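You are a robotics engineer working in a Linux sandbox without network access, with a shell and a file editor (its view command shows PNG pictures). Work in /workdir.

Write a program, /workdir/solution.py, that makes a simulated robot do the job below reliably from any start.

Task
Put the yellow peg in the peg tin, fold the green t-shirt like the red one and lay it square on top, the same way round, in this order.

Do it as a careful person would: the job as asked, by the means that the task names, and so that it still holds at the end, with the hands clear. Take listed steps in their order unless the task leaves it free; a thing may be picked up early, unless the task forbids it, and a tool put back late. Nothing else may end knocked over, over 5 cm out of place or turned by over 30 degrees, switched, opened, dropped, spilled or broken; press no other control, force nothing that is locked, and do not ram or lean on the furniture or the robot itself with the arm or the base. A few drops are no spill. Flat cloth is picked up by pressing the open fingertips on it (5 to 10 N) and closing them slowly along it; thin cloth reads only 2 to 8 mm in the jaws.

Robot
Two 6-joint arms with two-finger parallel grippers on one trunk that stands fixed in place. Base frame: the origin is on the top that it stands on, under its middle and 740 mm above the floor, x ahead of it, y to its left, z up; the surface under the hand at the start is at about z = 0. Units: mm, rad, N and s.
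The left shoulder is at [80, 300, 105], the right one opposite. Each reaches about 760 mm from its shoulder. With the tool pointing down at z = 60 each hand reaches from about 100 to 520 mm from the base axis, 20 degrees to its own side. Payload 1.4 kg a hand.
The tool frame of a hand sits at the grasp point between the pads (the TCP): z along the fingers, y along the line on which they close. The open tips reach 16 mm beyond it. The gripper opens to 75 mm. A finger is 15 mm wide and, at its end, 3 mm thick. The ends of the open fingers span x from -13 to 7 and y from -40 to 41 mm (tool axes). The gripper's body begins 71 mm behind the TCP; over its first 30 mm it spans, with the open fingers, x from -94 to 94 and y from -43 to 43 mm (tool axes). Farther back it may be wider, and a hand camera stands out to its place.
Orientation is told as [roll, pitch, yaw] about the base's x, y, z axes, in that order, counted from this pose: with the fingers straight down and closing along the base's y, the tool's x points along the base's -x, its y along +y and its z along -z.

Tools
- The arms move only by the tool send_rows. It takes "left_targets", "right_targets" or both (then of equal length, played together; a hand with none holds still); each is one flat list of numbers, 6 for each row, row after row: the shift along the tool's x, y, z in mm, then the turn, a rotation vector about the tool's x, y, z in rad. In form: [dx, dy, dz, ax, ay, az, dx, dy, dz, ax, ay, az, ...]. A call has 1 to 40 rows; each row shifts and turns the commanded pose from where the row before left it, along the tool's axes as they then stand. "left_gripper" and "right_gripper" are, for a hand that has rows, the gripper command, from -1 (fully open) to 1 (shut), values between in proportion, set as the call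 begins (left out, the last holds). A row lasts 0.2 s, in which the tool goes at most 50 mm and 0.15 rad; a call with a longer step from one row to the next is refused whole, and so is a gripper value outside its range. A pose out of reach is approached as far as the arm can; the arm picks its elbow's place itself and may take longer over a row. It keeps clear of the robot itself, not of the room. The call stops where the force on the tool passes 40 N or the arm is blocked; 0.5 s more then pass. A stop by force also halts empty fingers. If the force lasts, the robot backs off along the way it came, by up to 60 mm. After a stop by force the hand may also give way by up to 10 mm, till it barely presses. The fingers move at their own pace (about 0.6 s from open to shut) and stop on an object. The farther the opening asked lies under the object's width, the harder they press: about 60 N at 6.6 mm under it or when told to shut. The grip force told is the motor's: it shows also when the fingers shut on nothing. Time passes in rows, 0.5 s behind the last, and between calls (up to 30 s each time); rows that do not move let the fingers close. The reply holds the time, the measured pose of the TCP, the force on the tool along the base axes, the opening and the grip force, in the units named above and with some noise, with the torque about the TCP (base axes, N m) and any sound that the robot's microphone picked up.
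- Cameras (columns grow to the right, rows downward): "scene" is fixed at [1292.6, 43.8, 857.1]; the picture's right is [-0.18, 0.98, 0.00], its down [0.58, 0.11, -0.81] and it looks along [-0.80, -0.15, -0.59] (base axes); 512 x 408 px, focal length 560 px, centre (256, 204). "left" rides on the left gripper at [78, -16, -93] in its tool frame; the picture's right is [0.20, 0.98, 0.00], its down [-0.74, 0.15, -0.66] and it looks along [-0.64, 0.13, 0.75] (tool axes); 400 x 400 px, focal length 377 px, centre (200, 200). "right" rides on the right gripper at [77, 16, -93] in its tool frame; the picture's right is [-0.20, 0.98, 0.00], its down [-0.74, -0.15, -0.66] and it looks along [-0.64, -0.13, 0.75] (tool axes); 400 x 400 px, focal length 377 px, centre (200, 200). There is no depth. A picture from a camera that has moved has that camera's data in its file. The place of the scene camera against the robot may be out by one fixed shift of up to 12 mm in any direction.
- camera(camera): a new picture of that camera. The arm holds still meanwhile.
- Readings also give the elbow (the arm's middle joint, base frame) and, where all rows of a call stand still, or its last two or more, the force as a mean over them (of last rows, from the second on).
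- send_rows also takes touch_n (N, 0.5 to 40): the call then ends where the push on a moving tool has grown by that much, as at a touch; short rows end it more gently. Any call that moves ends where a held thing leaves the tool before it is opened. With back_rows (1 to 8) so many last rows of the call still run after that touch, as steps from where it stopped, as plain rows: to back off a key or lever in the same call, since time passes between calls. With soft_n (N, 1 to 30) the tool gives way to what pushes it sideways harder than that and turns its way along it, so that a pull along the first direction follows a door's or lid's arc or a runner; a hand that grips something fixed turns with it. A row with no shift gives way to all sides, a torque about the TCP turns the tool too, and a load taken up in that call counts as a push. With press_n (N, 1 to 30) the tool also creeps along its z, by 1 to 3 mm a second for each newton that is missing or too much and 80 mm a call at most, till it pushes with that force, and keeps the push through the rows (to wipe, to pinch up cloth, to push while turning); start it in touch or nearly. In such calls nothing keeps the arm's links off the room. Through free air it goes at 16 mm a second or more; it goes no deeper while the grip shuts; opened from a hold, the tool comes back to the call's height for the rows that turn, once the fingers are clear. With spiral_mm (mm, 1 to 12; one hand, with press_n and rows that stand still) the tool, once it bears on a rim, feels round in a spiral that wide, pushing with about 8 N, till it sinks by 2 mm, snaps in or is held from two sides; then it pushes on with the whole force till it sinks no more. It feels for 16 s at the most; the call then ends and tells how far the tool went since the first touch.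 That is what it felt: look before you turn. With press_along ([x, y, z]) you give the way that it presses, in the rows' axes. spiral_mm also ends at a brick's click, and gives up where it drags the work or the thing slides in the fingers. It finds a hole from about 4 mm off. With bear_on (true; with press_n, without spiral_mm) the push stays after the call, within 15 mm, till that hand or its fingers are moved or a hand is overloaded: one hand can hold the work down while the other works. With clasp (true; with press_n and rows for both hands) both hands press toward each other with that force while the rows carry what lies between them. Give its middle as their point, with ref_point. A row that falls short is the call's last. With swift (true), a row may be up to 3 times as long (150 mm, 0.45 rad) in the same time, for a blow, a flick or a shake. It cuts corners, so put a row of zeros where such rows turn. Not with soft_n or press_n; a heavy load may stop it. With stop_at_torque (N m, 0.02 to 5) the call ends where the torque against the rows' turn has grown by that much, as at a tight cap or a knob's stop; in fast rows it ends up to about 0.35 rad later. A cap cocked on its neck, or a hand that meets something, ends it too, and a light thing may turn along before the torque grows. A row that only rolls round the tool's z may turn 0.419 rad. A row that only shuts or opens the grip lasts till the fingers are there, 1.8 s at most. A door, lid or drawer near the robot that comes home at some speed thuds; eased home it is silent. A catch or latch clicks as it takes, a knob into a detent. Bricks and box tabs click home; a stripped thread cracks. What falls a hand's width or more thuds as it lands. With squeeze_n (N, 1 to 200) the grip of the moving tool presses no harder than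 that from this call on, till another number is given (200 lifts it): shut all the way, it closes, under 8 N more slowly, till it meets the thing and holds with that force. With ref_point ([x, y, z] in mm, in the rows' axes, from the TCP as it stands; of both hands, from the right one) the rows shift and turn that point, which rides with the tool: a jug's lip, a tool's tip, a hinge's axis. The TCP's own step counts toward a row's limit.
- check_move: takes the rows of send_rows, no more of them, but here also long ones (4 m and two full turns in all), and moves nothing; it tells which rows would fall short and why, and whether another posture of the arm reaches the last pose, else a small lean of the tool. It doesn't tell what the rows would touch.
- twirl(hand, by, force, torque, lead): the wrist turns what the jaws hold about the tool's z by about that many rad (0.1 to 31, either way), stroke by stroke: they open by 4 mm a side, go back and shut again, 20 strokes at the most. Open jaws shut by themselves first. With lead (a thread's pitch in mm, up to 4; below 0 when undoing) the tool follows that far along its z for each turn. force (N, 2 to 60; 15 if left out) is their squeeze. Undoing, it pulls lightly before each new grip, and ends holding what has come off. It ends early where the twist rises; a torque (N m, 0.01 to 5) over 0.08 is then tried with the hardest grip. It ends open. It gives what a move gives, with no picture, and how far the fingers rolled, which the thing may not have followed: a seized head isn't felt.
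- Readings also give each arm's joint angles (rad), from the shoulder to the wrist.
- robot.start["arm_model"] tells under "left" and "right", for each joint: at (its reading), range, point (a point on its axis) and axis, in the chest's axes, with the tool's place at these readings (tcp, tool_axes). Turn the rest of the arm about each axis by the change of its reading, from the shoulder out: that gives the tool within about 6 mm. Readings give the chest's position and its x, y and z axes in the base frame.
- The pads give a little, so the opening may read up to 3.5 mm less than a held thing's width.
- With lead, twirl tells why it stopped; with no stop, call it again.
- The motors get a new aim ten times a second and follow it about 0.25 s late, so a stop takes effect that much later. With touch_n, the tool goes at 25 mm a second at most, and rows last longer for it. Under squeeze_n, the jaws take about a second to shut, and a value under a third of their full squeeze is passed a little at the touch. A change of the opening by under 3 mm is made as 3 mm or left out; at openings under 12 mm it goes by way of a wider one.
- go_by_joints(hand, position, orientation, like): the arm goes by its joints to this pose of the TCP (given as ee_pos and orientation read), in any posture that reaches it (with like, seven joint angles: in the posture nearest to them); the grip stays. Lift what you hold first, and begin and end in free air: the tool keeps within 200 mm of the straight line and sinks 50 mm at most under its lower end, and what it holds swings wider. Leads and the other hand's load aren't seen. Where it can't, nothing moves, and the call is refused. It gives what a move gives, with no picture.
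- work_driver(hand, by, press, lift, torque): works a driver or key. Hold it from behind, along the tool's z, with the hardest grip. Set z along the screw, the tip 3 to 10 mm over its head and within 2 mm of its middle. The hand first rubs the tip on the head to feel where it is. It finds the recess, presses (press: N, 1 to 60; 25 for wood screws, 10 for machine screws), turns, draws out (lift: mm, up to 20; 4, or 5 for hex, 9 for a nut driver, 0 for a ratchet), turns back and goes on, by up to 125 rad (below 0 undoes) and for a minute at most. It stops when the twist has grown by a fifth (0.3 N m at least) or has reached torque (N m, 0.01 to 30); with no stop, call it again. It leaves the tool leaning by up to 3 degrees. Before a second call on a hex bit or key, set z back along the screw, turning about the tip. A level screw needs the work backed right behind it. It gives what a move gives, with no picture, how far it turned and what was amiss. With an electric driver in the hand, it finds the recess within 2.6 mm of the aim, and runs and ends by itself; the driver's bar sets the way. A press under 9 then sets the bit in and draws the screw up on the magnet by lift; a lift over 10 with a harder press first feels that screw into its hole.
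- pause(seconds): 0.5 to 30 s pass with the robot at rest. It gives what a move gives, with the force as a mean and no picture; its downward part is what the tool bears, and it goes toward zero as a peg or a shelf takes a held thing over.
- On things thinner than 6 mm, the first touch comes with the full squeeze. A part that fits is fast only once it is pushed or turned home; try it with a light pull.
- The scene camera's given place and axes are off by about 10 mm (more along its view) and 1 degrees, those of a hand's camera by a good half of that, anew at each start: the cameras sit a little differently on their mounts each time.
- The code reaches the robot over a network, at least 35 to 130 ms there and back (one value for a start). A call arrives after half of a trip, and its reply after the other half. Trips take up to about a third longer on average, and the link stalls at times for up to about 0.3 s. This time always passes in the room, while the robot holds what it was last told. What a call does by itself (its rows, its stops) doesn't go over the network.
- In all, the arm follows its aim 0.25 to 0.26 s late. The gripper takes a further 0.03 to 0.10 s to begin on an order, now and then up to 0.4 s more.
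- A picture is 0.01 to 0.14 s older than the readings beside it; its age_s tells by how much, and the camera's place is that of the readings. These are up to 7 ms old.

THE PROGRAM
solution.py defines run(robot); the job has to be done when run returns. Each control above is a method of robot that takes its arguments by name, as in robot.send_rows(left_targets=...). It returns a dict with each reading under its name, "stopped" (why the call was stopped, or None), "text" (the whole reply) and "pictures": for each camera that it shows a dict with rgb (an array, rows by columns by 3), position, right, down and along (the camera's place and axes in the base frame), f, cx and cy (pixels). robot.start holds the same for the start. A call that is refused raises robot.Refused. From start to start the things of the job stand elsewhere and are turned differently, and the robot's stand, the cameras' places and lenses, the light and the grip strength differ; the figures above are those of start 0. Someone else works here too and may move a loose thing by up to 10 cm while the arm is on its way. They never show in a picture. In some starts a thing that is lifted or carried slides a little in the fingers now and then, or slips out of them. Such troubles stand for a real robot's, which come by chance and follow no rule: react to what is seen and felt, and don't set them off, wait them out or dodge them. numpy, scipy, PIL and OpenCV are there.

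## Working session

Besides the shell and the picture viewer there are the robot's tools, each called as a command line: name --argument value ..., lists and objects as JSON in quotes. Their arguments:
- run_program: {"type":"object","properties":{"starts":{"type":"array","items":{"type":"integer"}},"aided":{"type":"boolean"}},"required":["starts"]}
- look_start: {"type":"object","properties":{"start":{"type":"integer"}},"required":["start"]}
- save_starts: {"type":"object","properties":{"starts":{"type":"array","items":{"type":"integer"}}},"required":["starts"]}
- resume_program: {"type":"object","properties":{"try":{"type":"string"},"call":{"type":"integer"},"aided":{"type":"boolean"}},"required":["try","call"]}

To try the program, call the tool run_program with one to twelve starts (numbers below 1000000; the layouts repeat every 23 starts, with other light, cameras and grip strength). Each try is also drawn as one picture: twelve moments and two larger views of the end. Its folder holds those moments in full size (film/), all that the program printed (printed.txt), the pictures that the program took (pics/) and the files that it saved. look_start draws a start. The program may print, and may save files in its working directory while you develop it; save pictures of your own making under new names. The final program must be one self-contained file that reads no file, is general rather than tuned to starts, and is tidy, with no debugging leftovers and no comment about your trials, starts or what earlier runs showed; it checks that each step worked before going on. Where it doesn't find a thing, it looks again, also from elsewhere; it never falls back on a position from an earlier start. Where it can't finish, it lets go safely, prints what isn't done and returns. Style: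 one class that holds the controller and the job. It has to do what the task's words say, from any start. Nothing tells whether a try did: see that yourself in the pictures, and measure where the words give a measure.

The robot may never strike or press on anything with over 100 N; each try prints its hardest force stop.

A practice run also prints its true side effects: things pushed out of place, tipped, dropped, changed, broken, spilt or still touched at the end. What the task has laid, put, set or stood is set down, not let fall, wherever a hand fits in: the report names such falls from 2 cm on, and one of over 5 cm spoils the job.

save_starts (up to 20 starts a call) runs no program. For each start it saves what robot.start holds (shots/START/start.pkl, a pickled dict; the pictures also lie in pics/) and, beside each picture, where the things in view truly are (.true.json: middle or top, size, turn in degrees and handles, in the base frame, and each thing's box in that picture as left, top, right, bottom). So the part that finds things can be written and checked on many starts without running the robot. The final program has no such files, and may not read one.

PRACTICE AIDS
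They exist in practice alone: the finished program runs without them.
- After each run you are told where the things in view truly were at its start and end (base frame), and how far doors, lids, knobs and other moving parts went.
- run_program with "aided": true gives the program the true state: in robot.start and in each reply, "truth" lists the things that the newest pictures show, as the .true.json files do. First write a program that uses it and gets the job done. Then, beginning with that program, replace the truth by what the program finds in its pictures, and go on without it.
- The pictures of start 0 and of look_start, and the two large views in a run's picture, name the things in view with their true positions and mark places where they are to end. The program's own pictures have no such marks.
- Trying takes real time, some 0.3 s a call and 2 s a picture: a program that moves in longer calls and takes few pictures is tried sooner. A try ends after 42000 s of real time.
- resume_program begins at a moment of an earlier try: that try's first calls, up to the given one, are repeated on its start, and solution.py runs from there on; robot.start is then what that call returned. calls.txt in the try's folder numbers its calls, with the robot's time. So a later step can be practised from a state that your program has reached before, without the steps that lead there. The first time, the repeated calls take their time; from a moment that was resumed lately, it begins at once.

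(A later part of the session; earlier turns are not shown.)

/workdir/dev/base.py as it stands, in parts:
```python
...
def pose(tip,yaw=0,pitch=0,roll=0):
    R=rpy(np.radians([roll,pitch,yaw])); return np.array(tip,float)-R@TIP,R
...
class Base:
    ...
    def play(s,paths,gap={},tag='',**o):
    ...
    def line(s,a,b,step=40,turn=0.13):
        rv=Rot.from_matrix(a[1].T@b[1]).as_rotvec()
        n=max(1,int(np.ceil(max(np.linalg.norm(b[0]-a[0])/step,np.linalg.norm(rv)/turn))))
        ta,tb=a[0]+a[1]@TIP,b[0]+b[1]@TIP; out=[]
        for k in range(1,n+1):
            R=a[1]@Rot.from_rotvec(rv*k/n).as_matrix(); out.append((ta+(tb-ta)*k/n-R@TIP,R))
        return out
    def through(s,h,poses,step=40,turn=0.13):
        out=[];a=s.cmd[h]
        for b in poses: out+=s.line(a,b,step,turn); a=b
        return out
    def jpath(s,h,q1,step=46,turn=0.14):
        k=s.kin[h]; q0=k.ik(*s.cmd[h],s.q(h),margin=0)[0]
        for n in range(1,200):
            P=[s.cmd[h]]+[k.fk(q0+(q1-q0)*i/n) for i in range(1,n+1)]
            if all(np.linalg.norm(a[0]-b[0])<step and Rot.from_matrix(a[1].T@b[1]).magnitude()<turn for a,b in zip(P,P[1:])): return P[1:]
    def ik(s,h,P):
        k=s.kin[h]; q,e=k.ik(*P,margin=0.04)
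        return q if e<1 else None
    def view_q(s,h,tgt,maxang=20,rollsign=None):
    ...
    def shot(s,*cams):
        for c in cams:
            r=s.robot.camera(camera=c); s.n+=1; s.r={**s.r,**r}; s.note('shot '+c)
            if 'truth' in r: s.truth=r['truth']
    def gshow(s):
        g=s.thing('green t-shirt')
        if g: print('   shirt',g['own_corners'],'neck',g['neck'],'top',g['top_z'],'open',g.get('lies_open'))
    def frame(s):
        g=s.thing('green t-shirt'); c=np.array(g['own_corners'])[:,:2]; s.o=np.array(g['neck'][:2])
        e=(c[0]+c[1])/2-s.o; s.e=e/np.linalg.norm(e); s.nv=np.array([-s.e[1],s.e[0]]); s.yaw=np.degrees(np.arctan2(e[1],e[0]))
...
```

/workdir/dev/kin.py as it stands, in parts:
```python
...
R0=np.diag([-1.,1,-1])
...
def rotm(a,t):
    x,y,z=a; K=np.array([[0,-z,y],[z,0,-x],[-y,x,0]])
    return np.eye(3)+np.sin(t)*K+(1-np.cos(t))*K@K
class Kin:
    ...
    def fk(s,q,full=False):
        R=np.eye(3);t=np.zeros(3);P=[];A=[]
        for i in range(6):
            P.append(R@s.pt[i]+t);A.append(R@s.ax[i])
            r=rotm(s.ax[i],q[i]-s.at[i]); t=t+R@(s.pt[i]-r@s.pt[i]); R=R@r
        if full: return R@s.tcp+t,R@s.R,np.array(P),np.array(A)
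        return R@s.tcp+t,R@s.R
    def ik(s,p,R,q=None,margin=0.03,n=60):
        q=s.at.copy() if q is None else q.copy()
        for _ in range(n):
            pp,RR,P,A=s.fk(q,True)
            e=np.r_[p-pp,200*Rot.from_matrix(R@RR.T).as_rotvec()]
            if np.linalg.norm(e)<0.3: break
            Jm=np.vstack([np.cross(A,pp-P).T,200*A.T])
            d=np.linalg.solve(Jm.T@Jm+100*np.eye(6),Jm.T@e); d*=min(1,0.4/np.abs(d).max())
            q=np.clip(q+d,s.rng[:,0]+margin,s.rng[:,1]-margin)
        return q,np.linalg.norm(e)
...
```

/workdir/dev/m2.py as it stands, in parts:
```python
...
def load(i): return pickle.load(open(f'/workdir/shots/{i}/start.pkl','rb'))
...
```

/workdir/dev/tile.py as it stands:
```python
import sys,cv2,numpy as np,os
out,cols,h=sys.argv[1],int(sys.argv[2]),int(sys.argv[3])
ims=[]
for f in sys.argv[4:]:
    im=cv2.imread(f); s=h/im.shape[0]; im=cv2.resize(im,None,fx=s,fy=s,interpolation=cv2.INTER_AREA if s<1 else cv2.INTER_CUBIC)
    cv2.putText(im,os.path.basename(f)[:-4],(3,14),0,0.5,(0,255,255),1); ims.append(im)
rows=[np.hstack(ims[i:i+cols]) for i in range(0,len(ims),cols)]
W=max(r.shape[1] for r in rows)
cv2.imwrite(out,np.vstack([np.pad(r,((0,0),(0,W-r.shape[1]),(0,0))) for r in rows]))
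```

```bash
cd /workdir; cat > solution.py <<'E'
import sys; sys.path.insert(0,'/workdir/dev')
from base import *
F=94.5
def arc(a,b,peak,bow=0,n=12,z0=14,z1=16):
    a,b=np.array(a,float),np.array(b,float); out=[]
    for t in np.linspace(0,np.pi,n+1)[1:]:
        w=(1-np.cos(t))/2; p=a+(b-a)*w; z=z0+(z1-z0)*w
        out.append((p[0]+bow*np.sin(t),p[1],z+(peak-z)*np.sin(t)))
    return out
class J(Base):
    def fold(s,h,a,way,opening=45,sq=None,yaw=0):
        P=lambda u,v,z,pitch=-8: pose(s.W(u,v,z),s.yaw+yaw,pitch)
        path=s.jpath(h,s.ik(h,P(*a,50))); path+=s.line(path[-1],P(*a,12),25); path+=s.line(path[-1],P(*a,-11),12)
        s.play({h:path},{h:opening},'approach')
        s.play({h:[s.cmd[h]]},{h:0},'close',**({'squeeze_n':sq} if sq else {}))
        s.shot(h)
        W=[P(*a,14)]+[P(*w) for w in way]; m=len(W)//2
        s.play({h:s.through(h,W[:m],32)},tag='arc1'); s.shot('right')
        s.play({h:s.through(h,W[m:],32)},tag='arc2'); s.shot(h)
        b=way[-1]
        s.play({h:[s.cmd[h]]*2+s.through(h,[P(b[0],b[1]-8,50),P(b[0],b[1]+60,110),pose([330,380,130],0,-15)],40)},{h:30},'release')
        s.shot('right'); s.gshow()
    def two(s,side):
        sg=SG[side]; hs='right' if side=='left' else 'left'
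        a={side:(415,159*sg),hs:(84,222*sg)}; b={h:(a[h][0],sg*2*F-a[h][1]) for h in a}
        yaw={side:0,hs:62*sg}; pit={side:-22,hs:-38 if side=='left' else -22}
        P=lambda h,u,v,z: pose(s.W(u,v,z),s.yaw+yaw[h],pit[h])
        for h in (side,hs): s.play({h:s.jpath(h,s.ik(h,P(h,*a[h],45)))},{h:45},'to')
        s.play({h:s.through(h,[P(h,*a[h],12)],20)+s.line(P(h,*a[h],12),P(h,*a[h],-13),12) for h in a},tag='press')
        s.play({h:[s.cmd[h]] for h in a},{h:0 for h in a},'close'); s.shot(hs,'scene')
        W={h:[P(h,*a[h],14)]+[P(h,*w) for w in arc(a[h],b[h],50 if h==side else 90)] for h in a}
        s.play({h:W[h][:7] for h in a},tag='arc1'); s.shot('scene')
        s.play({h:W[h][7:] for h in a},tag='arc2'); s.shot(hs,'scene')
        s.play({h:[s.cmd[h]]*2+s.through(h,[P(h,b[h][0],b[h][1]-8*sg,50),pose([330,330*SG[h],130],0,-15)],40) for h in a},{h:30 for h in a},'release')
        s.play({'right':s.jpath('right',s.view_q('right',s.W(260,130 if side=='left' else 0,0),35,-1))},tag='view'); s.shot('right'); s.gshow()
    def go(s):
        s.frame(); k=(s.start-3)//23
        if k>=10: return s.two('left' if k==10 else 'right')
        q=s.view_q('right',s.W(260,130,0),35,-1)
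        s.play({'right':s.jpath('right',q)},tag='view'); s.shot('right'); s.gshow()
        L=(166,203); M=(137,222); mir=lambda a,du=0,dv=0:(a[0]+du,2*F-a[1]+dv)
        if k==0: s.fold('left',L,arc(L,mir(L),90))
        if k==1: s.fold('left',L,arc(L,mir(L,-30),90),sq=30)
        if k==2: s.fold('left',L,arc(L,mir(L,-60),90))
        if k==3: s.fold('left',M,arc(M,mir(M,-45),90),sq=30)
        if k==4: s.fold('left',M,arc(M,mir(M,0,-70),90,z1=50)+[(137,-70,70),(137,-40,50),(137,-33,16)])
        if k==5: s.fold('left',L,arc(L,mir(L,-10),130,-60))
        if k==6: s.fold('left',L,arc(L,mir(L,-20),45),sq=30)
        if k==7: s.fold('left',M,arc(M,mir(M,0),130,-70))
        if k==8: s.fold('left',M,arc(M,mir(M,0),150),sq=30)
        if k==9: s.fold('left',M,arc(M,mir(M,-20),45))
def run(robot): J(robot).go()
E
S=$(for k in $(seq 0 11); do echo $((3+23*k)); done); echo $S; python3 dev/fake.py $S 2>&1 | grep -E "==|!!|Error|release" | cut -c1-100
```

```text
3 26 49 72 95 118 141 164 187 210 233 256
===== 3
#10 t=16.2 w=0 release left tip [330. 380. 130.] err [-0. -0. -0.] [ 0. -0. -0.] F [0.7, -0.5, 0.2] 
===== 26
#10 t=16.2 w=0 release left tip [330. 380. 130.] err [-0. -0. -0.] [ 0. -0. -0.] F [0.5, -0.1, 0.0] 
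===== 49
#10 t=16.2 w=0 release left tip [330. 380. 130.] err [-0. -0. -0.] [ 0. -0. -0.] F [0.7, -0.5, 0.2] 
===== 72
#10 t=17.4 w=0 release left tip [330. 380. 130.] err [-0. -0. -0.] [ 0. -0. -0.] F [0.7, -0.5, 0.2] 
===== 95
#10 t=18.8 w=0 release left tip [330. 380. 130.] err [-0. -0. -0.] [ 0. -0. -0.] F [0.7, -0.5, 0.2] 
===== 118
#10 t=17.2 w=0 release left tip [330. 380. 130.] err [-0. -0. -0.] [ 0. -0. -0.] F [0.7, -0.5, 0.2] 
===== 141
#10 t=16.2 w=0 release left tip [330. 380. 130.] err [-0. -0. -0.] [ 0. -0. -0.] F [0.7, -0.5, 0.2] 
===== 164
#10 t=18.8 w=0 release left tip [330. 380. 130.] err [-0. -0. -0.] [ 0. -0. -0.] F [0.7, -0.5, 0.2] 
===== 187
#10 t=18.8 w=0 release left tip [330. 380. 130.] err [-0. -0. -0.] [ 0. -0. -0.] F [0.7, -0.5, 0.2] 
===== 210
#10 t=17.0 w=0 release left tip [330. 380. 130.] err [-0. -0. -0.] [ 0. -0. -0.] F [0.7, -0.5, 0.2] 
===== 233
#12 t=15.0 w=0 release left tip [330. 330. 130.] err [-0.  0. -0.] [ 0. -0.  0.] F [0.7, -0.5, 0.2] 
#12 t=15.0 w=0 release right tip [ 330. -330.  130.] err [-0.  0. -0.] [ 0. -0.  0.] F [-0.5, 1.4, 0
===== 256
   !! short right 2 5 [498.  20.  64.] [0.66 1.22 0.15 1.45 1.81 0.65]
   !! short right 3 422 [482. -12.  71.] [0.63 2.06 0.03 1.54 1.8  0.63]
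   !! short right 4 418 [467. -43.  78.] [0.59 2.06 0.03 1.54 1.79 0.59]
   !! short right 5 415 [451. -75.  86.] [0.55 2.06 0.03 1.54 1.77 0.55]
   !! short right 6 415 [ 435. -107.   93.] [0.5  2.06 0.03 1.54 1.75 0.5 ]
   !! short right 7 418 [ 419. -139.  101.] [0.44 2.06 0.03 1.54 1.73 0.45]
   !! short right 8 422 [ 403. -171.  108.] [0.38 2.06 0.03 1.54 1.71 0.39]
   !! short right 9 427 [ 387. -203.  115.] [0.31 2.06 0.03 1.54 1.69 0.32]
   !! short right 10 434 [ 371. -234.  123.] [0.23 2.06 0.03 1.54 1.66 0.24]
   !! short right 11 442 [ 355. -266.  130.] [0.14 2.06 0.03 1.54 1.64 0.15]
   !! short right 12 450 [ 339. -298.  137.] [0.04 2.06 0.03 1.54 1.61 0.05]
   !! short right 13 458 [ 323. -330.  145.] [-0.07  2.06  0.03  1.54  1.58 -0.07]
#12 t=14.6 w=0 release right tip [ 397.9 -328.8 -296.5] err [  79.8    0.9 -425.6] [ 1.2 43.   0.1] 
#12 t=14.6 w=0 release left tip [330. 330. 130.] err [-0. -0. -0.] [-0. -0. -0.] F [0.7, -0.5, 0.2] 
    if k>=10: return s.two('left' if k==10 else 'right')
    s.play({'right':s.jpath('right',s.view_q('right',s.W(260,130 if side=='left' else 0,0),35,-1))},
TypeError: object of type 'NoneType' has no len()
```

```bash
cd /workdir; cat >> dev/kin.py <<'E'
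E
python3 - <<'E'
s=open('dev/kin.py').read()
s=s.replace("    def ik(s,p,R,q=None","""    def setup(s):
        P,A=s.pt,s.ax
        s.W=P[4]+A[4]*((P[5]-P[4])@A[4])
        s.off=s.R.T@(s.tcp-s.W); s.r0=np.linalg.norm((P[1]-P[0])[:2])
        s.L=[np.linalg.norm(a-b) for a,b in((P[2],P[1]),(P[3],P[2]),(s.W,P[3]))]
        s.sign=np.array([np.sign(A[0][2]),1,1,1,np.sign(A[4]@-s.R[:,0]),np.sign(A[5]@-s.R[:,2])])
        s.zero=s.at-s.sign*s.geo(s.tcp,s.R)[0]
    def geo(s,p,R):
        W=p-R@s.off; d=W-s.pt[0]; az=np.arctan2(d[1],d[0])
        M=rotm((0,0,1),-az)@R@R0
        pitch,lean,roll=np.arctan2(M[0,2],M[2,2]),-np.arcsin(np.clip(M[1,2],-1,1)),np.arctan2(M[1,0],M[1,1])
        x=np.hypot(d[0],d[1])-s.r0+s.L[2]*np.sin(pitch); z=W[2]-s.pt[1][2]+s.L[2]*np.cos(pitch)
        D=np.hypot(x,z); a,b=s.L[:2]
        bend=np.arccos(np.clip((D*D-a*a-b*b)/(2*a*b),-1,1))
        up=np.arctan2(x,z)-np.arctan2(b*np.sin(bend),a+b*np.cos(bend))
        return np.array([az,up,bend,pitch-up-bend,lean,roll]),a+b-D
    def solve(s,p,R):
        if not hasattr(s,'zero'): s.setup()
        g,spare=s.geo(p,R); q=s.zero+s.sign*g
        return q,min((q-s.rng[:,0]).min(),(s.rng[:,1]-q).min(),spare/100-0.02)
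    def ik(s,p,R,q=None,margin=0.03):
        q,m=s.solve(p,R); return q,max(0,margin-m)*1000
    def ik_(s,p,R,q=None""")
open('dev/kin.py','w').write(s)
E
python3 - <<'E'
import sys; sys.path.insert(0,'/workdir/dev')
from kin import *
st=pickle.load(open('/workdir/shots/2/start.pkl','rb'))
for h in ('left','right'):
    k=Kin(st,h); rng=np.random.default_rng(0); E=[]
    for i in range(300):
        q=k.at+rng.normal(0,[.5,.3,.3,.2,.5,1.0]); q=np.clip(q,k.rng[:,0],k.rng[:,1])
        E.append(np.abs(k.solve(*k.fk(q))[0]-q).max())
    print(np.percentile(E,[50,90,99]),k.off,k.L,k.zero,k.sign)
E
sed -i "s/pit={side:-22,/pit={side:-22 if side=='left' else -32,/" solution.py
python3 dev/fake.py 3 26 49 72 95 118 141 164 187 210 233 256 2>&1 | grep -E "==|!!|Error" | cut -c1-100
```

```text
[0.00020725 0.0004846  0.00138875] [ 4.39858129e+01 -2.90274964e-02  1.66310478e+02] [np.float64(264.02230966340704), np.float64(252.22398775691423), np.float64(74.00000865445867)] [ 1.84507650e-05 -1.50573805e-04  2.40486756e-01  2.90122712e+00
  1.57072037e+00 -5.14280376e-05] [-1.  1.  1.  1.  1.  1.]
[9.14651678e-05 1.93394791e-04 5.32925878e-04] [ 4.39392189e+01 -5.36692953e-02  1.66263552e+02] [np.float64(264.06296597592024), np.float64(252.28975405275574), np.float64(73.99843809548621)] [1.16499067e-04 3.47065471e-04 2.39691823e-01 2.90165964e+00
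 1.57084714e+00 5.69436800e-05] [ 1.  1.  1.  1. -1. -1.]
===== 3
===== 26
===== 49
===== 72
===== 95
===== 118
===== 141
===== 164
===== 187
===== 210
===== 233
===== 256
```

run_program --starts '[3,26,49,72,95,118,141,164,187,210,233,256]' --aided true

```text
start 3: the program ran to its end; ended at 22 s after 11 calls; force stops 0; side effects: none; picture: runs/006_start3/film.png
truly, at the start (base frame, mm): yellow peg middle [563.0, -205.0, 8.0], turned -58.0 degrees; camp tin top [492.0, -324.0, 4.0], turned 95.0 degrees; green t-shirt middle [296.0, 48.0, 2.0], its own corners (two of the hem, then the upper outer ends) [[532.0, 208.0, 2.0], [523.0, -125.0, 2.0], [174.0, -201.0, 3.0], [189.0, 303.0, 2.0]], the middle of its top edge [93.0, 54.0, 2.0], 100% lying open; dolly peg middle [487.0, -343.0, 12.0], turned 5.0 degrees; peg tin middle [492.0, -324.0, 18.0], turned 95.0 degrees; dolly peg middle [501.0, -361.0, 12.0], turned -175.0 degrees; folded red t-shirt middle [444.0, 461.0, 31.0], turned 104.0 degrees; folded blue t-shirt middle [442.0, 463.0, 10.0], turned 102.0 degrees; lamp battery middle [270.0, -620.0, 141.0], turned 94.0 degrees; battery charger middle [440.0, -680.0, 150.0], turned -90.0 degrees; lamp battery middle [270.0, -700.0, 141.0], turned 97.0 degrees
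truly, at the end (base frame, mm): yellow peg middle [563.0, -205.0, 8.0], turned -58.0 degrees; camp tin top [492.0, -324.0, 4.0], turned 95.0 degrees; green t-shirt middle [295.0, 29.0, 5.0], its own corners (two of the hem, then the upper outer ends) [[527.0, 119.0, 7.0], [516.0, -111.0, 2.0], [172.0, -186.0, 2.0], [268.0, 103.0, 12.0]], the middle of its top edge [94.0, 69.0, 2.0], 76% lying open; folded red t-shirt middle [444.0, 461.0, 31.0], turned 104.0 degrees; folded blue t-shirt middle [442.0, 463.0, 10.0], turned 102.0 degrees

start 26: the program ran to its end; ended at 20 s after 11 calls; force stops 0; side effects: none; picture: runs/006_start26/film.png
truly, at the start (base frame, mm): yellow peg middle [563.0, -205.0, 8.0], turned -58.0 degrees; camp tin top [492.0, -324.0, 4.0], turned 95.0 degrees; green t-shirt middle [296.0, 48.0, 2.0], its own corners (two of the hem, then the upper outer ends) [[532.0, 208.0, 2.0], [523.0, -125.0, 2.0], [174.0, -201.0, 3.0], [189.0, 303.0, 2.0]], the middle of its top edge [93.0, 54.0, 2.0], 100% lying open; dolly peg middle [487.0, -343.0, 12.0], turned 5.0 degrees; peg tin middle [492.0, -324.0, 18.0], turned 95.0 degrees; dolly peg middle [501.0, -361.0, 12.0], turned -175.0 degrees; folded red t-shirt middle [444.0, 461.0, 31.0], turned 104.0 degrees; folded blue t-shirt middle [442.0, 463.0, 10.0], turned 102.0 degrees; lamp battery middle [270.0, -620.0, 141.0], turned 94.0 degrees; battery charger middle [440.0, -680.0, 150.0], turned -90.0 degrees; lamp battery middle [270.0, -700.0, 141.0], turned 97.0 degrees
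truly, at the end (base frame, mm): yellow peg middle [563.0, -205.0, 8.0], turned -58.0 degrees; camp tin top [492.0, -324.0, 4.0], turned 95.0 degrees; green t-shirt middle [288.0, 28.0, 6.0], its own corners (two of the hem, then the upper outer ends) [[453.0, 191.0, 2.0], [518.0, -108.0, 2.0], [174.0, -188.0, 2.0], [217.0, 104.0, 17.0]], the middle of its top edge [93.0, 67.0, 2.0], 77% lying open; folded red t-shirt middle [444.0, 461.0, 31.0], turned 104.0 degrees; folded blue t-shirt middle [442.0, 463.0, 10.0], turned 102.0 degrees

start 49: the program ran to its end; ended at 22 s after 11 calls; force stops 0; side effects: none; picture: runs/006_start49/film.png
truly, at the start (base frame, mm): yellow peg middle [563.0, -205.0, 8.0], turned -58.0 degrees; camp tin top [492.0, -324.0, 4.0], turned 95.0 degrees; green t-shirt middle [296.0, 48.0, 2.0], its own corners (two of the hem, then the upper outer ends) [[532.0, 208.0, 2.0], [523.0, -125.0, 2.0], [174.0, -201.0, 3.0], [189.0, 303.0, 2.0]], the middle of its top edge [93.0, 54.0, 2.0], 100% lying open; dolly peg middle [487.0, -343.0, 12.0], turned 5.0 degrees; peg tin middle [492.0, -324.0, 18.0], turned 95.0 degrees; dolly peg middle [501.0, -361.0, 12.0], turned -175.0 degrees; folded red t-shirt middle [444.0, 461.0, 31.0], turned 104.0 degrees; folded blue t-shirt middle [442.0, 463.0, 10.0], turned 102.0 degrees; lamp battery middle [270.0, -620.0, 141.0], turned 94.0 degrees
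truly, at the end (base frame, mm): yellow peg middle [563.0, -205.0, 8.0], turned -58.0 degrees; camp tin top [492.0, -324.0, 4.0], turned 95.0 degrees; green t-shirt middle [272.0, 35.0, 7.0], its own corners (two of the hem, then the upper outer ends) [[410.0, 234.0, 8.0], [522.0, -79.0, 2.0], [175.0, -186.0, 2.0], [192.0, 111.0, 15.0]], the middle of its top edge [92.0, 68.0, 2.0], 77% lying open; folded red t-shirt middle [444.0, 461.0, 31.0], turned 104.0 degrees; folded blue t-shirt middle [442.0, 463.0, 10.0], turned 102.0 degrees

start 72: the program ran to its end; ended at 21 s after 11 calls; force stops 0; side effects: none; picture: runs/006_start72/film.png
truly, at the start (base frame, mm): yellow peg middle [563.0, -205.0, 8.0], turned -58.0 degrees; camp tin top [492.0, -324.0, 4.0], turned 95.0 degrees; green t-shirt middle [296.0, 48.0, 2.0], its own corners (two of the hem, then the upper outer ends) [[532.0, 208.0, 2.0], [523.0, -125.0, 2.0], [174.0, -201.0, 3.0], [189.0, 303.0, 2.0]], the middle of its top edge [93.0, 54.0, 2.0], 100% lying open; dolly peg middle [487.0, -343.0, 12.0], turned 5.0 degrees; peg tin middle [492.0, -324.0, 18.0], turned 95.0 degrees; dolly peg middle [501.0, -361.0, 12.0], turned -175.0 degrees; folded red t-shirt middle [444.0, 461.0, 31.0], turned 104.0 degrees; folded blue t-shirt middle [442.0, 463.0, 10.0], turned 102.0 degrees; lamp battery middle [270.0, -620.0, 141.0], turned 94.0 degrees; battery charger middle [440.0, -680.0, 150.0], turned -90.0 degrees; battery charger power button middle [482.0, -728.0, 183.0], slid to -0.0 (shut 0.0, open 3.0)
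truly, at the end (base frame, mm): yellow peg middle [563.0, -205.0, 8.0], turned -58.0 degrees; camp tin top [492.0, -324.0, 4.0], turned 95.0 degrees; green t-shirt middle [285.0, 26.0, 5.0], its own corners (two of the hem, then the upper outer ends) [[449.0, 188.0, 2.0], [516.0, -109.0, 2.0], [171.0, -184.0, 2.0], [151.0, 0.0, 20.0]], the middle of its top edge [93.0, 71.0, 2.0], 76% lying open; folded red t-shirt middle [444.0, 461.0, 31.0], turned 104.0 degrees; folded blue t-shirt middle [442.0, 463.0, 10.0], turned 102.0 degrees
truly, parts that move: battery charger power button slides from 0 (shut) to 3 (open) mm: -0 at the start, -0 to -0 on the way, -0 at the end

start 95: the program ran to its end; ended at 20 s after 11 calls; force stops 0; side effects: none; picture: runs/006_start95/film.png
truly, at the start (base frame, mm): yellow peg middle [563.0, -205.0, 8.0], turned -58.0 degrees; camp tin top [492.0, -324.0, 4.0], turned 95.0 degrees; green t-shirt middle [296.0, 48.0, 2.0], its own corners (two of the hem, then the upper outer ends) [[532.0, 208.0, 2.0], [523.0, -125.0, 2.0], [174.0, -201.0, 3.0], [189.0, 303.0, 2.0]], the middle of its top edge [93.0, 54.0, 2.0], 100% lying open; dolly peg middle [487.0, -343.0, 12.0], turned 5.0 degrees; peg tin middle [492.0, -324.0, 18.0], turned 95.0 degrees; dolly peg middle [501.0, -361.0, 12.0], turned -175.0 degrees; folded red t-shirt middle [444.0, 461.0, 31.0], turned 104.0 degrees; folded blue t-shirt middle [442.0, 463.0, 10.0], turned 102.0 degrees
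truly, at the end (base frame, mm): yellow peg middle [563.0, -205.0, 8.0], turned -58.0 degrees; camp tin top [492.0, -324.0, 4.0], turned 95.0 degrees; green t-shirt middle [293.0, 9.0, 6.0], its own corners (two of the hem, then the upper outer ends) [[505.0, 95.0, 12.0], [514.0, -112.0, 2.0], [171.0, -185.0, 2.0], [188.0, 43.0, 9.0]], the middle of its top edge [94.0, 70.0, 2.0], 67% lying open; folded red t-shirt middle [444.0, 461.0, 31.0], turned 104.0 degrees; folded blue t-shirt middle [442.0, 463.0, 10.0], turned 102.0 degrees

start 118: the program ran to its end; ended at 19 s after 11 calls; force stops 0; side effects: none; picture: runs/006_start118/film.png
truly, at the start (base frame, mm): yellow peg middle [563.0, -205.0, 8.0], turned -58.0 degrees; camp tin top [492.0, -324.0, 4.0], turned 95.0 degrees; green t-shirt middle [296.0, 48.0, 2.0], its own corners (two of the hem, then the upper outer ends) [[532.0, 208.0, 2.0], [523.0, -125.0, 2.0], [174.0, -201.0, 3.0], [189.0, 303.0, 2.0]], the middle of its top edge [93.0, 54.0, 2.0], 100% lying open; dolly peg middle [487.0, -343.0, 12.0], turned 5.0 degrees; peg tin middle [492.0, -324.0, 18.0], turned 95.0 degrees; dolly peg middle [501.0, -361.0, 12.0], turned -175.0 degrees; folded red t-shirt middle [444.0, 461.0, 31.0], turned 104.0 degrees; folded blue t-shirt middle [442.0, 463.0, 10.0], turned 102.0 degrees; lamp battery middle [270.0, -620.0, 141.0], turned 94.0 degrees; battery charger middle [440.0, -680.0, 150.0], turned -90.0 degrees
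truly, at the end (base frame, mm): yellow peg middle [563.0, -205.0, 8.0], turned -58.0 degrees; camp tin top [492.0, -324.0, 4.0], turned 95.0 degrees; green t-shirt middle [269.0, 44.0, 7.0], its own corners (two of the hem, then the upper outer ends) [[389.0, 266.0, 3.0], [517.0, -39.0, 2.0], [177.0, -186.0, 3.0], [181.0, 87.0, 28.0]], the middle of its top edge [90.0, 66.0, 2.0], 76% lying open; folded red t-shirt middle [444.0, 461.0, 31.0], turned 104.0 degrees; folded blue t-shirt middle [442.0, 463.0, 10.0], turned 102.0 degrees

start 141: the program ran to its end; ended at 19 s after 11 calls; force stops 0; side effects: none; picture: runs/006_start141/film.png
truly, at the start (base frame, mm): yellow peg middle [563.0, -205.0, 8.0], turned -58.0 degrees; camp tin top [492.0, -324.0, 4.0], turned 95.0 degrees; green t-shirt middle [296.0, 48.0, 2.0], its own corners (two of the hem, then the upper outer ends) [[532.0, 208.0, 2.0], [523.0, -125.0, 2.0], [174.0, -201.0, 3.0], [189.0, 303.0, 2.0]], the middle of its top edge [93.0, 54.0, 2.0], 100% lying open; dolly peg middle [487.0, -343.0, 12.0], turned 5.0 degrees; peg tin middle [492.0, -324.0, 18.0], turned 95.0 degrees; dolly peg middle [501.0, -361.0, 12.0], turned -175.0 degrees; folded red t-shirt middle [444.0, 461.0, 31.0], turned 104.0 degrees; folded blue t-shirt middle [442.0, 463.0, 10.0], turned 102.0 degrees
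truly, at the end (base frame, mm): yellow peg middle [563.0, -205.0, 8.0], turned -58.0 degrees; camp tin top [492.0, -324.0, 4.0], turned 95.0 degrees; green t-shirt middle [289.0, 30.0, 5.0], its own corners (two of the hem, then the upper outer ends) [[509.0, 115.0, 9.0], [516.0, -109.0, 2.0], [174.0, -185.0, 2.0], [207.0, 115.0, 16.0]], the middle of its top edge [92.0, 70.0, 2.0], 74% lying open; folded red t-shirt middle [444.0, 461.0, 31.0], turned 104.0 degrees; folded blue t-shirt middle [442.0, 463.0, 10.0], turned 102.0 degrees

start 164: the program ran to its end; ended at 24 s after 11 calls; force stops 0; side effects: none; picture: runs/006_start164/film.png
truly, at the start (base frame, mm): yellow peg middle [563.0, -205.0, 8.0], turned -58.0 degrees; camp tin top [492.0, -324.0, 4.0], turned 95.0 degrees; green t-shirt middle [296.0, 48.0, 2.0], its own corners (two of the hem, then the upper outer ends) [[532.0, 208.0, 2.0], [523.0, -125.0, 2.0], [174.0, -201.0, 3.0], [189.0, 303.0, 2.0]], the middle of its top edge [93.0, 54.0, 2.0], 100% lying open; dolly peg middle [487.0, -343.0, 12.0], turned 5.0 degrees; peg tin middle [492.0, -324.0, 18.0], turned 95.0 degrees; dolly peg middle [501.0, -361.0, 12.0], turned -175.0 degrees; folded red t-shirt middle [444.0, 461.0, 31.0], turned 104.0 degrees; folded blue t-shirt middle [442.0, 463.0, 10.0], turned 102.0 degrees; kitchen scale tare button middle [65.0, -594.0, 139.0], slid to -0.0 (shut 0.0, open 2.0)
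truly, at the end (base frame, mm): yellow peg middle [563.0, -205.0, 8.0], turned -58.0 degrees; camp tin top [492.0, -324.0, 4.0], turned 95.0 degrees; green t-shirt middle [272.0, 41.0, 8.0], its own corners (two of the hem, then the upper outer ends) [[395.0, 261.0, 3.0], [516.0, -47.0, 2.0], [172.0, -184.0, 2.0], [198.0, 44.0, 19.0]], the middle of its top edge [91.0, 70.0, 2.0], 76% lying open; folded red t-shirt middle [444.0, 461.0, 31.0], turned 104.0 degrees; folded blue t-shirt middle [442.0, 463.0, 10.0], turned 102.0 degrees
truly, parts that move: kitchen scale tare button slides from 0 (shut) to 2 (open) mm: -0 at the start, -0 to -0 on the way, -0 at the end

start 187: the program ran to its end; ended at 21 s after 11 calls; force stops 0; side effects: none; picture: runs/006_start187/film.png
truly, at the start (base frame, mm): yellow peg middle [563.0, -205.0, 8.0], turned -58.0 degrees; camp tin top [492.0, -324.0, 4.0], turned 95.0 degrees; green t-shirt middle [296.0, 48.0, 2.0], its own corners (two of the hem, then the upper outer ends) [[532.0, 208.0, 2.0], [523.0, -125.0, 2.0], [174.0, -201.0, 3.0], [189.0, 303.0, 2.0]], the middle of its top edge [93.0, 54.0, 2.0], 100% lying open; dolly peg middle [487.0, -343.0, 12.0], turned 5.0 degrees; peg tin middle [492.0, -324.0, 18.0], turned 95.0 degrees; dolly peg middle [501.0, -361.0, 12.0], turned -175.0 degrees; folded red t-shirt middle [444.0, 461.0, 31.0], turned 104.0 degrees; folded blue t-shirt middle [442.0, 463.0, 10.0], turned 102.0 degrees; battery charger middle [440.0, -680.0, 150.0], turned -90.0 degrees
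truly, at the end (base frame, mm): yellow peg middle [563.0, -205.0, 8.0], turned -58.0 degrees; camp tin top [492.0, -324.0, 4.0], turned 95.0 degrees; green t-shirt middle [290.0, 32.0, 6.0], its own corners (two of the hem, then the upper outer ends) [[467.0, 223.0, 4.0], [516.0, -102.0, 2.0], [162.0, -178.0, 2.0], [189.0, 16.0, 22.0]], the middle of its top edge [99.0, 82.0, 2.0], 77% lying open; folded red t-shirt middle [444.0, 461.0, 31.0], turned 104.0 degrees; folded blue t-shirt middle [442.0, 463.0, 10.0], turned 102.0 degrees

start 210: the program ran to its end; ended at 22 s after 11 calls; force stops 0; side effects: none; picture: runs/006_start210/film.png
truly, at the start (base frame, mm): yellow peg middle [563.0, -205.0, 8.0], turned -58.0 degrees; camp tin top [492.0, -324.0, 4.0], turned 95.0 degrees; green t-shirt middle [296.0, 48.0, 2.0], its own corners (two of the hem, then the upper outer ends) [[532.0, 208.0, 2.0], [523.0, -125.0, 2.0], [174.0, -201.0, 3.0], [189.0, 303.0, 2.0]], the middle of its top edge [93.0, 54.0, 2.0], 100% lying open; dolly peg middle [487.0, -343.0, 12.0], turned 5.0 degrees; peg tin middle [492.0, -324.0, 18.0], turned 95.0 degrees; dolly peg middle [501.0, -361.0, 12.0], turned -175.0 degrees; folded red t-shirt middle [444.0, 461.0, 31.0], turned 104.0 degrees; folded blue t-shirt middle [442.0, 463.0, 10.0], turned 102.0 degrees; lamp battery middle [270.0, -620.0, 141.0], turned 94.0 degrees; battery charger middle [440.0, -680.0, 150.0], turned -90.0 degrees; lamp battery middle [270.0, -700.0, 141.0], turned 97.0 degrees
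truly, at the end (base frame, mm): yellow peg middle [563.0, -205.0, 8.0], turned -58.0 degrees; camp tin top [492.0, -324.0, 4.0], turned 95.0 degrees; green t-shirt middle [290.0, 27.0, 5.0], its own corners (two of the hem, then the upper outer ends) [[513.0, 130.0, 11.0], [516.0, -112.0, 2.0], [173.0, -188.0, 2.0], [175.0, 3.0, 22.0]], the middle of its top edge [93.0, 66.0, 2.0], 76% lying open; folded red t-shirt middle [444.0, 461.0, 31.0], turned 104.0 degrees; folded blue t-shirt middle [442.0, 463.0, 10.0], turned 102.0 degrees

start 233: the program ran to its end; ended at 29 s after 14 calls; force stops 0; side effects: none; picture: runs/006_start233/film.png
truly, at the start (base frame, mm): yellow peg middle [563.0, -205.0, 8.0], turned -58.0 degrees; camp tin top [492.0, -324.0, 4.0], turned 95.0 degrees; green t-shirt middle [296.0, 48.0, 2.0], its own corners (two of the hem, then the upper outer ends) [[532.0, 208.0, 2.0], [523.0, -125.0, 2.0], [174.0, -201.0, 3.0], [189.0, 303.0, 2.0]], the middle of its top edge [93.0, 54.0, 2.0], 100% lying open; dolly peg middle [487.0, -343.0, 12.0], turned 5.0 degrees; peg tin middle [492.0, -324.0, 18.0], turned 95.0 degrees; dolly peg middle [501.0, -361.0, 12.0], turned -175.0 degrees; folded red t-shirt middle [444.0, 461.0, 31.0], turned 104.0 degrees; folded blue t-shirt middle [442.0, 463.0, 10.0], turned 102.0 degrees; lamp battery middle [270.0, -620.0, 141.0], turned 94.0 degrees; lamp battery middle [270.0, -700.0, 141.0], turned 97.0 degrees
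truly, at the end (base frame, mm): yellow peg middle [563.0, -205.0, 8.0], turned -58.0 degrees; camp tin top [492.0, -324.0, 4.0], turned 95.0 degrees; green t-shirt middle [296.0, 24.0, 7.0], its own corners (two of the hem, then the upper outer ends) [[483.0, 161.0, 17.0], [526.0, -101.0, 10.0], [179.0, -187.0, 1.0], [267.0, 140.0, 13.0]], the middle of its top edge [101.0, 67.0, 2.0], 71% lying open; folded red t-shirt middle [444.0, 461.0, 31.0], turned 104.0 degrees; folded blue t-shirt middle [442.0, 463.0, 10.0], turned 102.0 degrees
truly, parts that move: kitchen scale tare button slides from 0 (shut) to 2 (open) mm: -0 at the start, -0 to -0 on the way, -0 at the end

start 256: the program ran to its end; ended at 20 s after 14 calls; force stops 0; side effects: none; picture: runs/006_start256/film.png
truly, at the start (base frame, mm): yellow peg middle [563.0, -205.0, 8.0], turned -58.0 degrees; camp tin top [492.0, -324.0, 4.0], turned 95.0 degrees; green t-shirt middle [296.0, 48.0, 2.0], its own corners (two of the hem, then the upper outer ends) [[532.0, 208.0, 2.0], [523.0, -125.0, 2.0], [174.0, -201.0, 3.0], [189.0, 303.0, 2.0]], the middle of its top edge [93.0, 54.0, 2.0], 100% lying open; dolly peg middle [487.0, -343.0, 12.0], turned 5.0 degrees; peg tin middle [492.0, -324.0, 18.0], turned 95.0 degrees; dolly peg middle [501.0, -361.0, 12.0], turned -175.0 degrees; folded red t-shirt middle [444.0, 461.0, 31.0], turned 104.0 degrees; folded blue t-shirt middle [442.0, 463.0, 10.0], turned 102.0 degrees
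truly, at the end (base frame, mm): yellow peg middle [563.0, -205.0, 8.0], turned -58.0 degrees; camp tin top [492.0, -324.0, 4.0], turned 95.0 degrees; green t-shirt middle [312.0, 46.0, 4.0], its own corners (two of the hem, then the upper outer ends) [[552.0, 184.0, 2.0], [521.0, -7.0, 14.0], [223.0, -186.0, 2.0], [211.0, 294.0, 2.0]], the middle of its top edge [108.0, 47.0, 2.0], 91% lying open; folded red t-shirt middle [444.0, 461.0, 31.0], turned 104.0 degrees; folded blue t-shirt middle [442.0, 463.0, 10.0], turned 102.0 degrees
```

```bash
cd /workdir; for s in 3 26 49 72 95 118 141 164 187 210; do grep -E "close" runs/006_start$s/out.txt | cut -c1-120; done; cut -c1-260 runs/006_start233/out.txt | head -14;  grep -E "close|arc1" runs/006_start256/out.txt | cut -c1-230; python3 dev/tile.py view/t.png 6 320 $(for s in 3 26 49 72 95 118 141 164 187 210 233 256; do ls runs/006_start$s/pics/*right.png | tail -1; done)
```

```text
#4 t=14.2 w=370 close left tip [266.1 238.6   3.1] err [  1.1 -12.5  14. ] [-3.8 -0.6  0.1] F [0.4, -1.5, 13.3] gap 4.5 
#4 t=11.5 w=267 close left tip [267.2 239.8   3.4] err [  2.2 -11.3  14.3] [-3.8 -0.6 -0.1] F [-2.6, -0.9, 13.1] gap 3.5
#4 t=13.9 w=508 close left tip [268.5 239.5   3.1] err [  3.5 -11.7  14. ] [-3.5 -0.7 -0.1] F [1.1, -0.5, 13.5] gap 3.8 
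#4 t=11.6 w=216 close left tip [238.9 262.3   4.3] err [ 2.5 -8.9 15.3] [-2.8 -0.4  0.2] F [-0.8, -0.7, 9.3] gap 3.1 
#4 t=10.3 w=147 close left tip [239.1 261.9   4.3] err [ 2.6 -9.3 15.2] [-2.9 -0.6 -0.1] F [0.8, -1.9, 10.8] gap 2.8 
#4 t=9.9 w=118 close left tip [269.1 241.1   3.5] err [  4.1 -10.1  14.4] [-3.5 -0.8 -0.3] F [-1.2, -1.4, 14.0] gap 3.0 
#4 t=11.3 w=231 close left tip [265.8 239.2   3.2] err [  0.9 -11.9  14.2] [-3.8 -0.3  0. ] F [-1.1, -1.7, 12.7] gap 3.6
#4 t=14.2 w=376 close left tip [237.2 265.    4.5] err [ 0.8 -6.4 15.5] [-2.  -0.3  0.2] F [-0.7, -0.8, 7.6] gap 3.3 
#4 t=10.9 w=185 close left tip [239.2 257.7   3.7] err [  2.8 -13.2  14.6] [-4.  -0.5  0.1] F [0.6, -2.1, 15.8] gap 3.1 
#4 t=14.1 w=372 close left tip [238.5 258.3   3.5] err [  2.1 -12.6  14.4] [-4.  -0.3 -0. ] F [-2.3, -0.9, 16.0] gap 5.5
#1 t=1.3 w=4 to left tip [514.4 202.9  51.3] err [1.9 2.  6.2] [-0.4 -0.6 -0.1] F [-2.3, 0.2, 1.0] gap 45.1 
#2 t=5.1 w=17 to right tip [273.3 209.1  53.9] err [ 89.  -62.4  10. ] [-5.4  2.  -8. ] F [0.1, 0.7, 0.6] gap 45.1 
#3 t=6.6 w=52 press left tip [519.7 200.2   7.8] err [ 6.9 -0.6 20.5] [-0.8 -1.8 -0.3] F [3.9, -1.1, 9.6] gap 44.9 
#3 t=6.6 w=52 press right tip [274.9 219.7  13.5] err [ 90.4 -52.5  26.9] [-2.   0.9 -7.9] F [1.8, 5.3, 5.7] gap 45.1 
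#4 t=12.2 w=409 close left tip [522.9 192.9   8.4] err [ 9.8 -7.6 20.9] [-1.9 -2.9 -0.6] F [-0.8, -0.9, 7.6] gap 2.2 
#4 t=12.2 w=409 close right tip [278.7 220.1  13.7] err [ 93.9 -52.1  27. ] [-1.6  0.1 -8.5] F [1.7, 3.5, 5.5] gap 4.6 
#7 t=13.6 w=490 arc1 left tip [508.2 188.5  32.1] err [ -2.2  52.1 -17.8] [-0.2  0.8 -0.3] F [-4.3, 1.8, -1.0] gap 2.2 
#7 t=13.6 w=490 arc1 right tip [272.6 192.5  64.6] err [ 91.7  48.3 -24.6] [-4.3  1.1 -8.7] F [0.8, 4.9, 1.2] gap 4.6 
#9 t=15.4 w=573 arc2 left tip [498.8 124.4  13.4] err [-9.4 52.6 -2.3] [-0.4  1.9 -0.7] F [1.9, -0.9, 4.7] gap 2.2 
#9 t=15.4 w=573 arc2 right tip [260.2  69.3  15.8] err [82.3 52.2  0. ] [-2.2 -1.  -9.5] F [2.4, 4.6, 3.1] gap 4.6 
#12 t=23.4 w=766 release left tip [335.9 381.2 114.3] err [  5.9  51.1 -15.7] [ 0.3 -0.   0.3] F [2.2, -0.5, 1.4] gap 30.2 
#12 t=23.4 w=766 release right tip [ 352.7 -297.4  145.1] err [23.1 34.8 15.1] [-4.9  1.  -8. ] F [-4.4, -0.7, -2.6] gap 30.5 
#13 t=29.3 w=779 view right tip [291.6  -7.2 392.1] err [ 72.9  71.3 -15.4] [ -5.5   3.1 -10. ] F [-0.1, -1.2, -2.8] gap 30.5 
   shirt [[483.0, 161.0, 17.0], [526.0, -101.0, 10.0], [179.0, -187.0, 1.0], [267.0, 140.0, 13.0]] neck [101.0, 67.0, 2.0] top 33.0 open 0.71
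#4 t=6.7 w=125 close right tip [ 513.7 -108.2    8.5] err [ 9.8  8.2 20.8] [ 2.1 -3.2  0.3] F [-2.6, -0.5, 4.9] gap 3.1 
#4 t=6.7 w=125 close left tip [359.6  15.   12.6] err [187.6 181.1  26.9] [ 8.   5.7 27.6] F [1.0, -0.9, 0.8] gap 0.0 
#7 t=8.8 w=229 arc1 right tip [503.5 -53.7  52.7] err [-1.6 -1.4  2.7] [0.2 0.1 0.2] F [-7.0, -4.8, -2.4] gap 3.1 
#7 t=8.8 w=229 arc1 left tip [320.3 114.  130.5] err [144.5 152.5  41.8] [ 8.2  5.2 27.8] F [3.8, -3.5, 2.7] gap 0.0 
```

View /workdir/view/t.png

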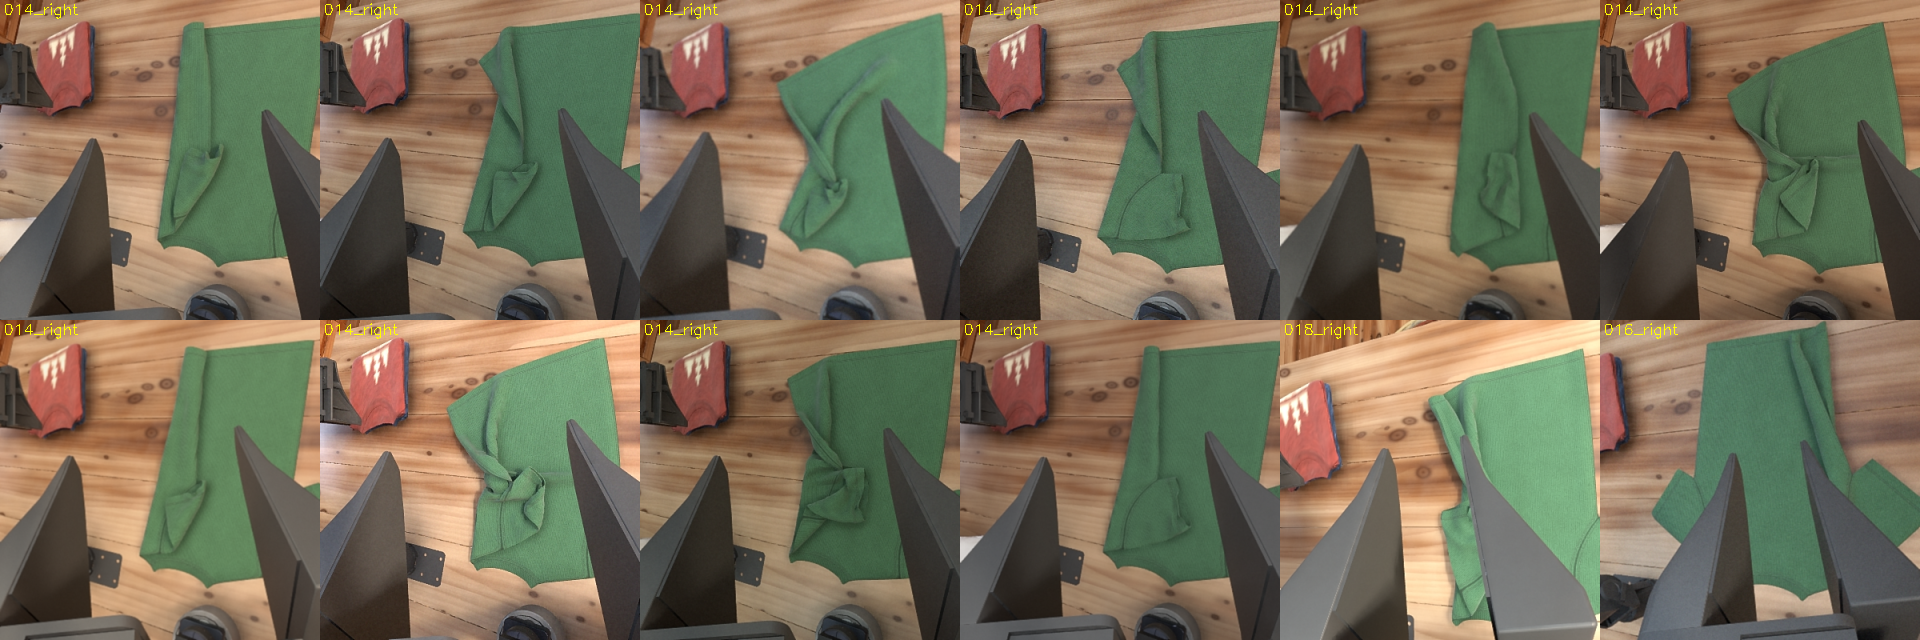

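```bash
cd /workdir; cat runs/006_start49/calls.txt | tr '\n' ';'; echo; cat runs/006_start118/calls.txt| tr '\n' ';'; echo; python3 - <<'E'
import pickle
for s,i in ((49,3),(233,1),(256,1)):
    L=pickle.load(open(f'/workdir/runs/006_start{s}/log.pkl','rb'))
    print(s,[l for l in L[i]['r']['text'].split('\n') if not l.startswith(('left_','right_','chest'))])
E
cat > dev/rect.py <<'E'
"""rectify observer pictures with a camera fitted to the flat shirt of the first picture"""
import sys,glob,json,pickle,cv2,numpy as np,os
from scipy.optimize import least_squares
from scipy.spatial.transform import Rotation as Rot
from scipy.spatial import cKDTree
H=[(0,0),(-3,27),(-15,52),(2,80),(27,137),(88,252),(96,255),(183,203),(172,166),(434.5,166.5)]
POLY=np.array(H+[(u,-v) for u,v in H[:0:-1]],float)
def dense(P,step=1):
    return np.vstack([a+(b-a)*np.linspace(0,1,int(np.linalg.norm(b-a)/step)+1,endpoint=False)[:,None] for a,b in zip(P,np.roll(P,-1,0))])
def load(f):
    j=json.load(open(f[:-4]+'.json')); j['bgr']=cv2.imread(f); j['R']=np.array([j['right'],j['down'],j['along']]).T; j['p']=np.array(j['position']); return j
def green(b):
    b=cv2.GaussianBlur(b.astype('f4'),(0,0),0.8); return (b[...,1]>1.08*b[...,2]+2)&(b[...,1]>b[...,0])
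def edge(c):
    b=cv2.GaussianBlur(c['bgr'].astype('f4'),(0,0),0.8); g=green(c['bgr']); wood=(b[...,2]>1.25*b[...,0]+15)&(b[...,2]>b[...,1]+8)
    e=g&cv2.dilate((~g).astype('u1'),np.ones((3,3)))&cv2.dilate(wood.astype('u1'),np.ones((5,5)))
    return np.argwhere(e)[:,::-1].astype(float)
def back(c,px,z=3):
    d=np.c_[(px[:,0]+.5-c['cx'])/c['f'],(px[:,1]+.5-c['cy'])/c['f'],np.ones(len(px))]@c['R'].T
    return c['p']+d*((z-c['p'][2])/d[:,2])[:,None]
def frame(g):
    c=np.array(g['own_corners'])[:,:2]; o=np.array(g['neck'][:2]); e=(c[0]+c[1])/2-o; e/=np.linalg.norm(e); return o,np.array([e,[-e[1],e[0]]])
def fit(c,g):
    o,A=frame(g); tr=cKDTree(o+dense(POLY)@A); px=edge(c)
    def cam(x): return {**c,'R':Rot.from_rotvec(x[:3]).as_matrix()@c['R'],'p':c['p']+x[3:]}
    x=np.zeros(6)
    for fs in (20,5,2): x=least_squares(lambda x:np.r_[tr.query(back(cam(x),px)[:,:2])[0],x[3:]/2],x,loss='soft_l1',f_scale=fs,x_scale=[.01]*3+[5]*3).x
    return x
def rect(c,x,org,A,u=(-60,480),v=(-280,280),s=1,z=6):
    R=Rot.from_rotvec(x[:3]).as_matrix()@c['R']; p=c['p']+x[3:]
    U,V=np.meshgrid(np.arange(u[1],u[0],-1/s),np.arange(v[1],v[0],-1/s),indexing='ij')
    P=(np.dstack([org[0]+U*A[0,0]+V*A[1,0],org[1]+U*A[0,1]+V*A[1,1],U*0+z])-p)@R
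    return cv2.remap(c['bgr'],(P[...,0]/P[...,2]*c['f']+c['cx']-.5).astype('f4'),(P[...,1]/P[...,2]*c['f']+c['cy']-.5).astype('f4'),cv2.INTER_CUBIC)
def truths(d): 
    out=[]
    for e in pickle.load(open(d+'/log.pkl','rb')):
        if e['tag'].startswith('shot'): out+=[t for t in e['r'].get('truth',[]) if t['name']=='green t-shirt']
    return out
if __name__=='__main__':
    cols=int(sys.argv[1]); which=[int(a) for a in sys.argv[2].split(',')]; ims=[]
    for d in sys.argv[3:]:
        F=sorted(glob.glob(d+'/pics/*right.png'))[1:]; T=truths(d); x=fit(load(F[0]),T[0]); print(d,np.degrees(x[:3]).round(1),x[3:].round())
        o,A=frame(T[0]); c=np.array(T[-1]['own_corners'])[1,:2]-T[-1]['neck'][:2]
        a=np.arctan2(c[1],c[0])+np.arctan2(166.5,434.5); A=np.array([[np.cos(a),np.sin(a)],[-np.sin(a),np.cos(a)]]); o=np.array(T[-1]['neck'][:2])
        for w in which:
            im=rect(load(F[w]),x,o,A,u=(-30,460),v=(-110,210))
            for v in (94,):cv2.line(im,(210-v,0),(210-v,500),(0,255,255),1)
            cv2.putText(im,d.split('start')[1]+'/'+str((int(d.split('start')[1])-3)//23),(200,20),0,.6,(0,255,255),2); ims.append(im)
    while len(ims)%cols: ims.append(ims[0]*0)
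    cv2.imwrite('/workdir/view/t.png',np.vstack([np.hstack(ims[i:i+cols]) for i in range(0,len(ims),cols)]))
E
python3 dev/rect.py 5 -1 runs/005_start26 runs/006_start{3,141,210,95}
```

```text
1 6.0 s send_rows;2 6.1 s camera;3 8.3 s send_rows;4 13.9 s send_rows;5 14.0 s camera;6 15.8 s send_rows;7 15.9 s camera;8 17.9 s send_rows;9 17.9 s camera;10 21.9 s send_rows;11 22.0 s camera;
1 6.1 s send_rows;2 6.2 s camera;3 8.4 s send_rows;4 9.9 s send_rows;5 10.0 s camera;6 12.4 s send_rows;7 12.5 s camera;8 15.0 s send_rows;9 15.1 s camera;10 18.8 s send_rows;11 18.9 s camera;
49 ['time: 13.9', "left joints allow a turn about the tool's z of: [2.443, -1.92]"]
233 ['time: 5.1', 'right hand out of reach, approached as far as the arm can: row 16 (row 16: the arm would meet the other arm; short by 19.0 mm and 0.035 rad)', "right joints allow a turn about the tool's z of: [1.745, 0.0]"]
256 ['time: 3.7', 'left hand out of reach, approached as far as the arm can: row 8 (row 8: the arm would meet the other arm; short by 5.0 mm and 0.017 rad)', "left joints allow a turn about the tool's z of: [0.0, -1.92]"]
runs/005_start26 [-1.1 -1.3  1.5] [-15.  -1.  -7.]
runs/006_start3 [-2.4 -1.9  0.9] [-26.  22.   3.]
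runs/006_start141 [-1.8 -1.4  0.7] [-17.  -3.   2.]
runs/006_start210 [-1.9 -1.5  1.5] [-20.   3.   5.]
runs/006_start95 [-1.6 -1.6  0.1] [-18.   6.  -2.]
```

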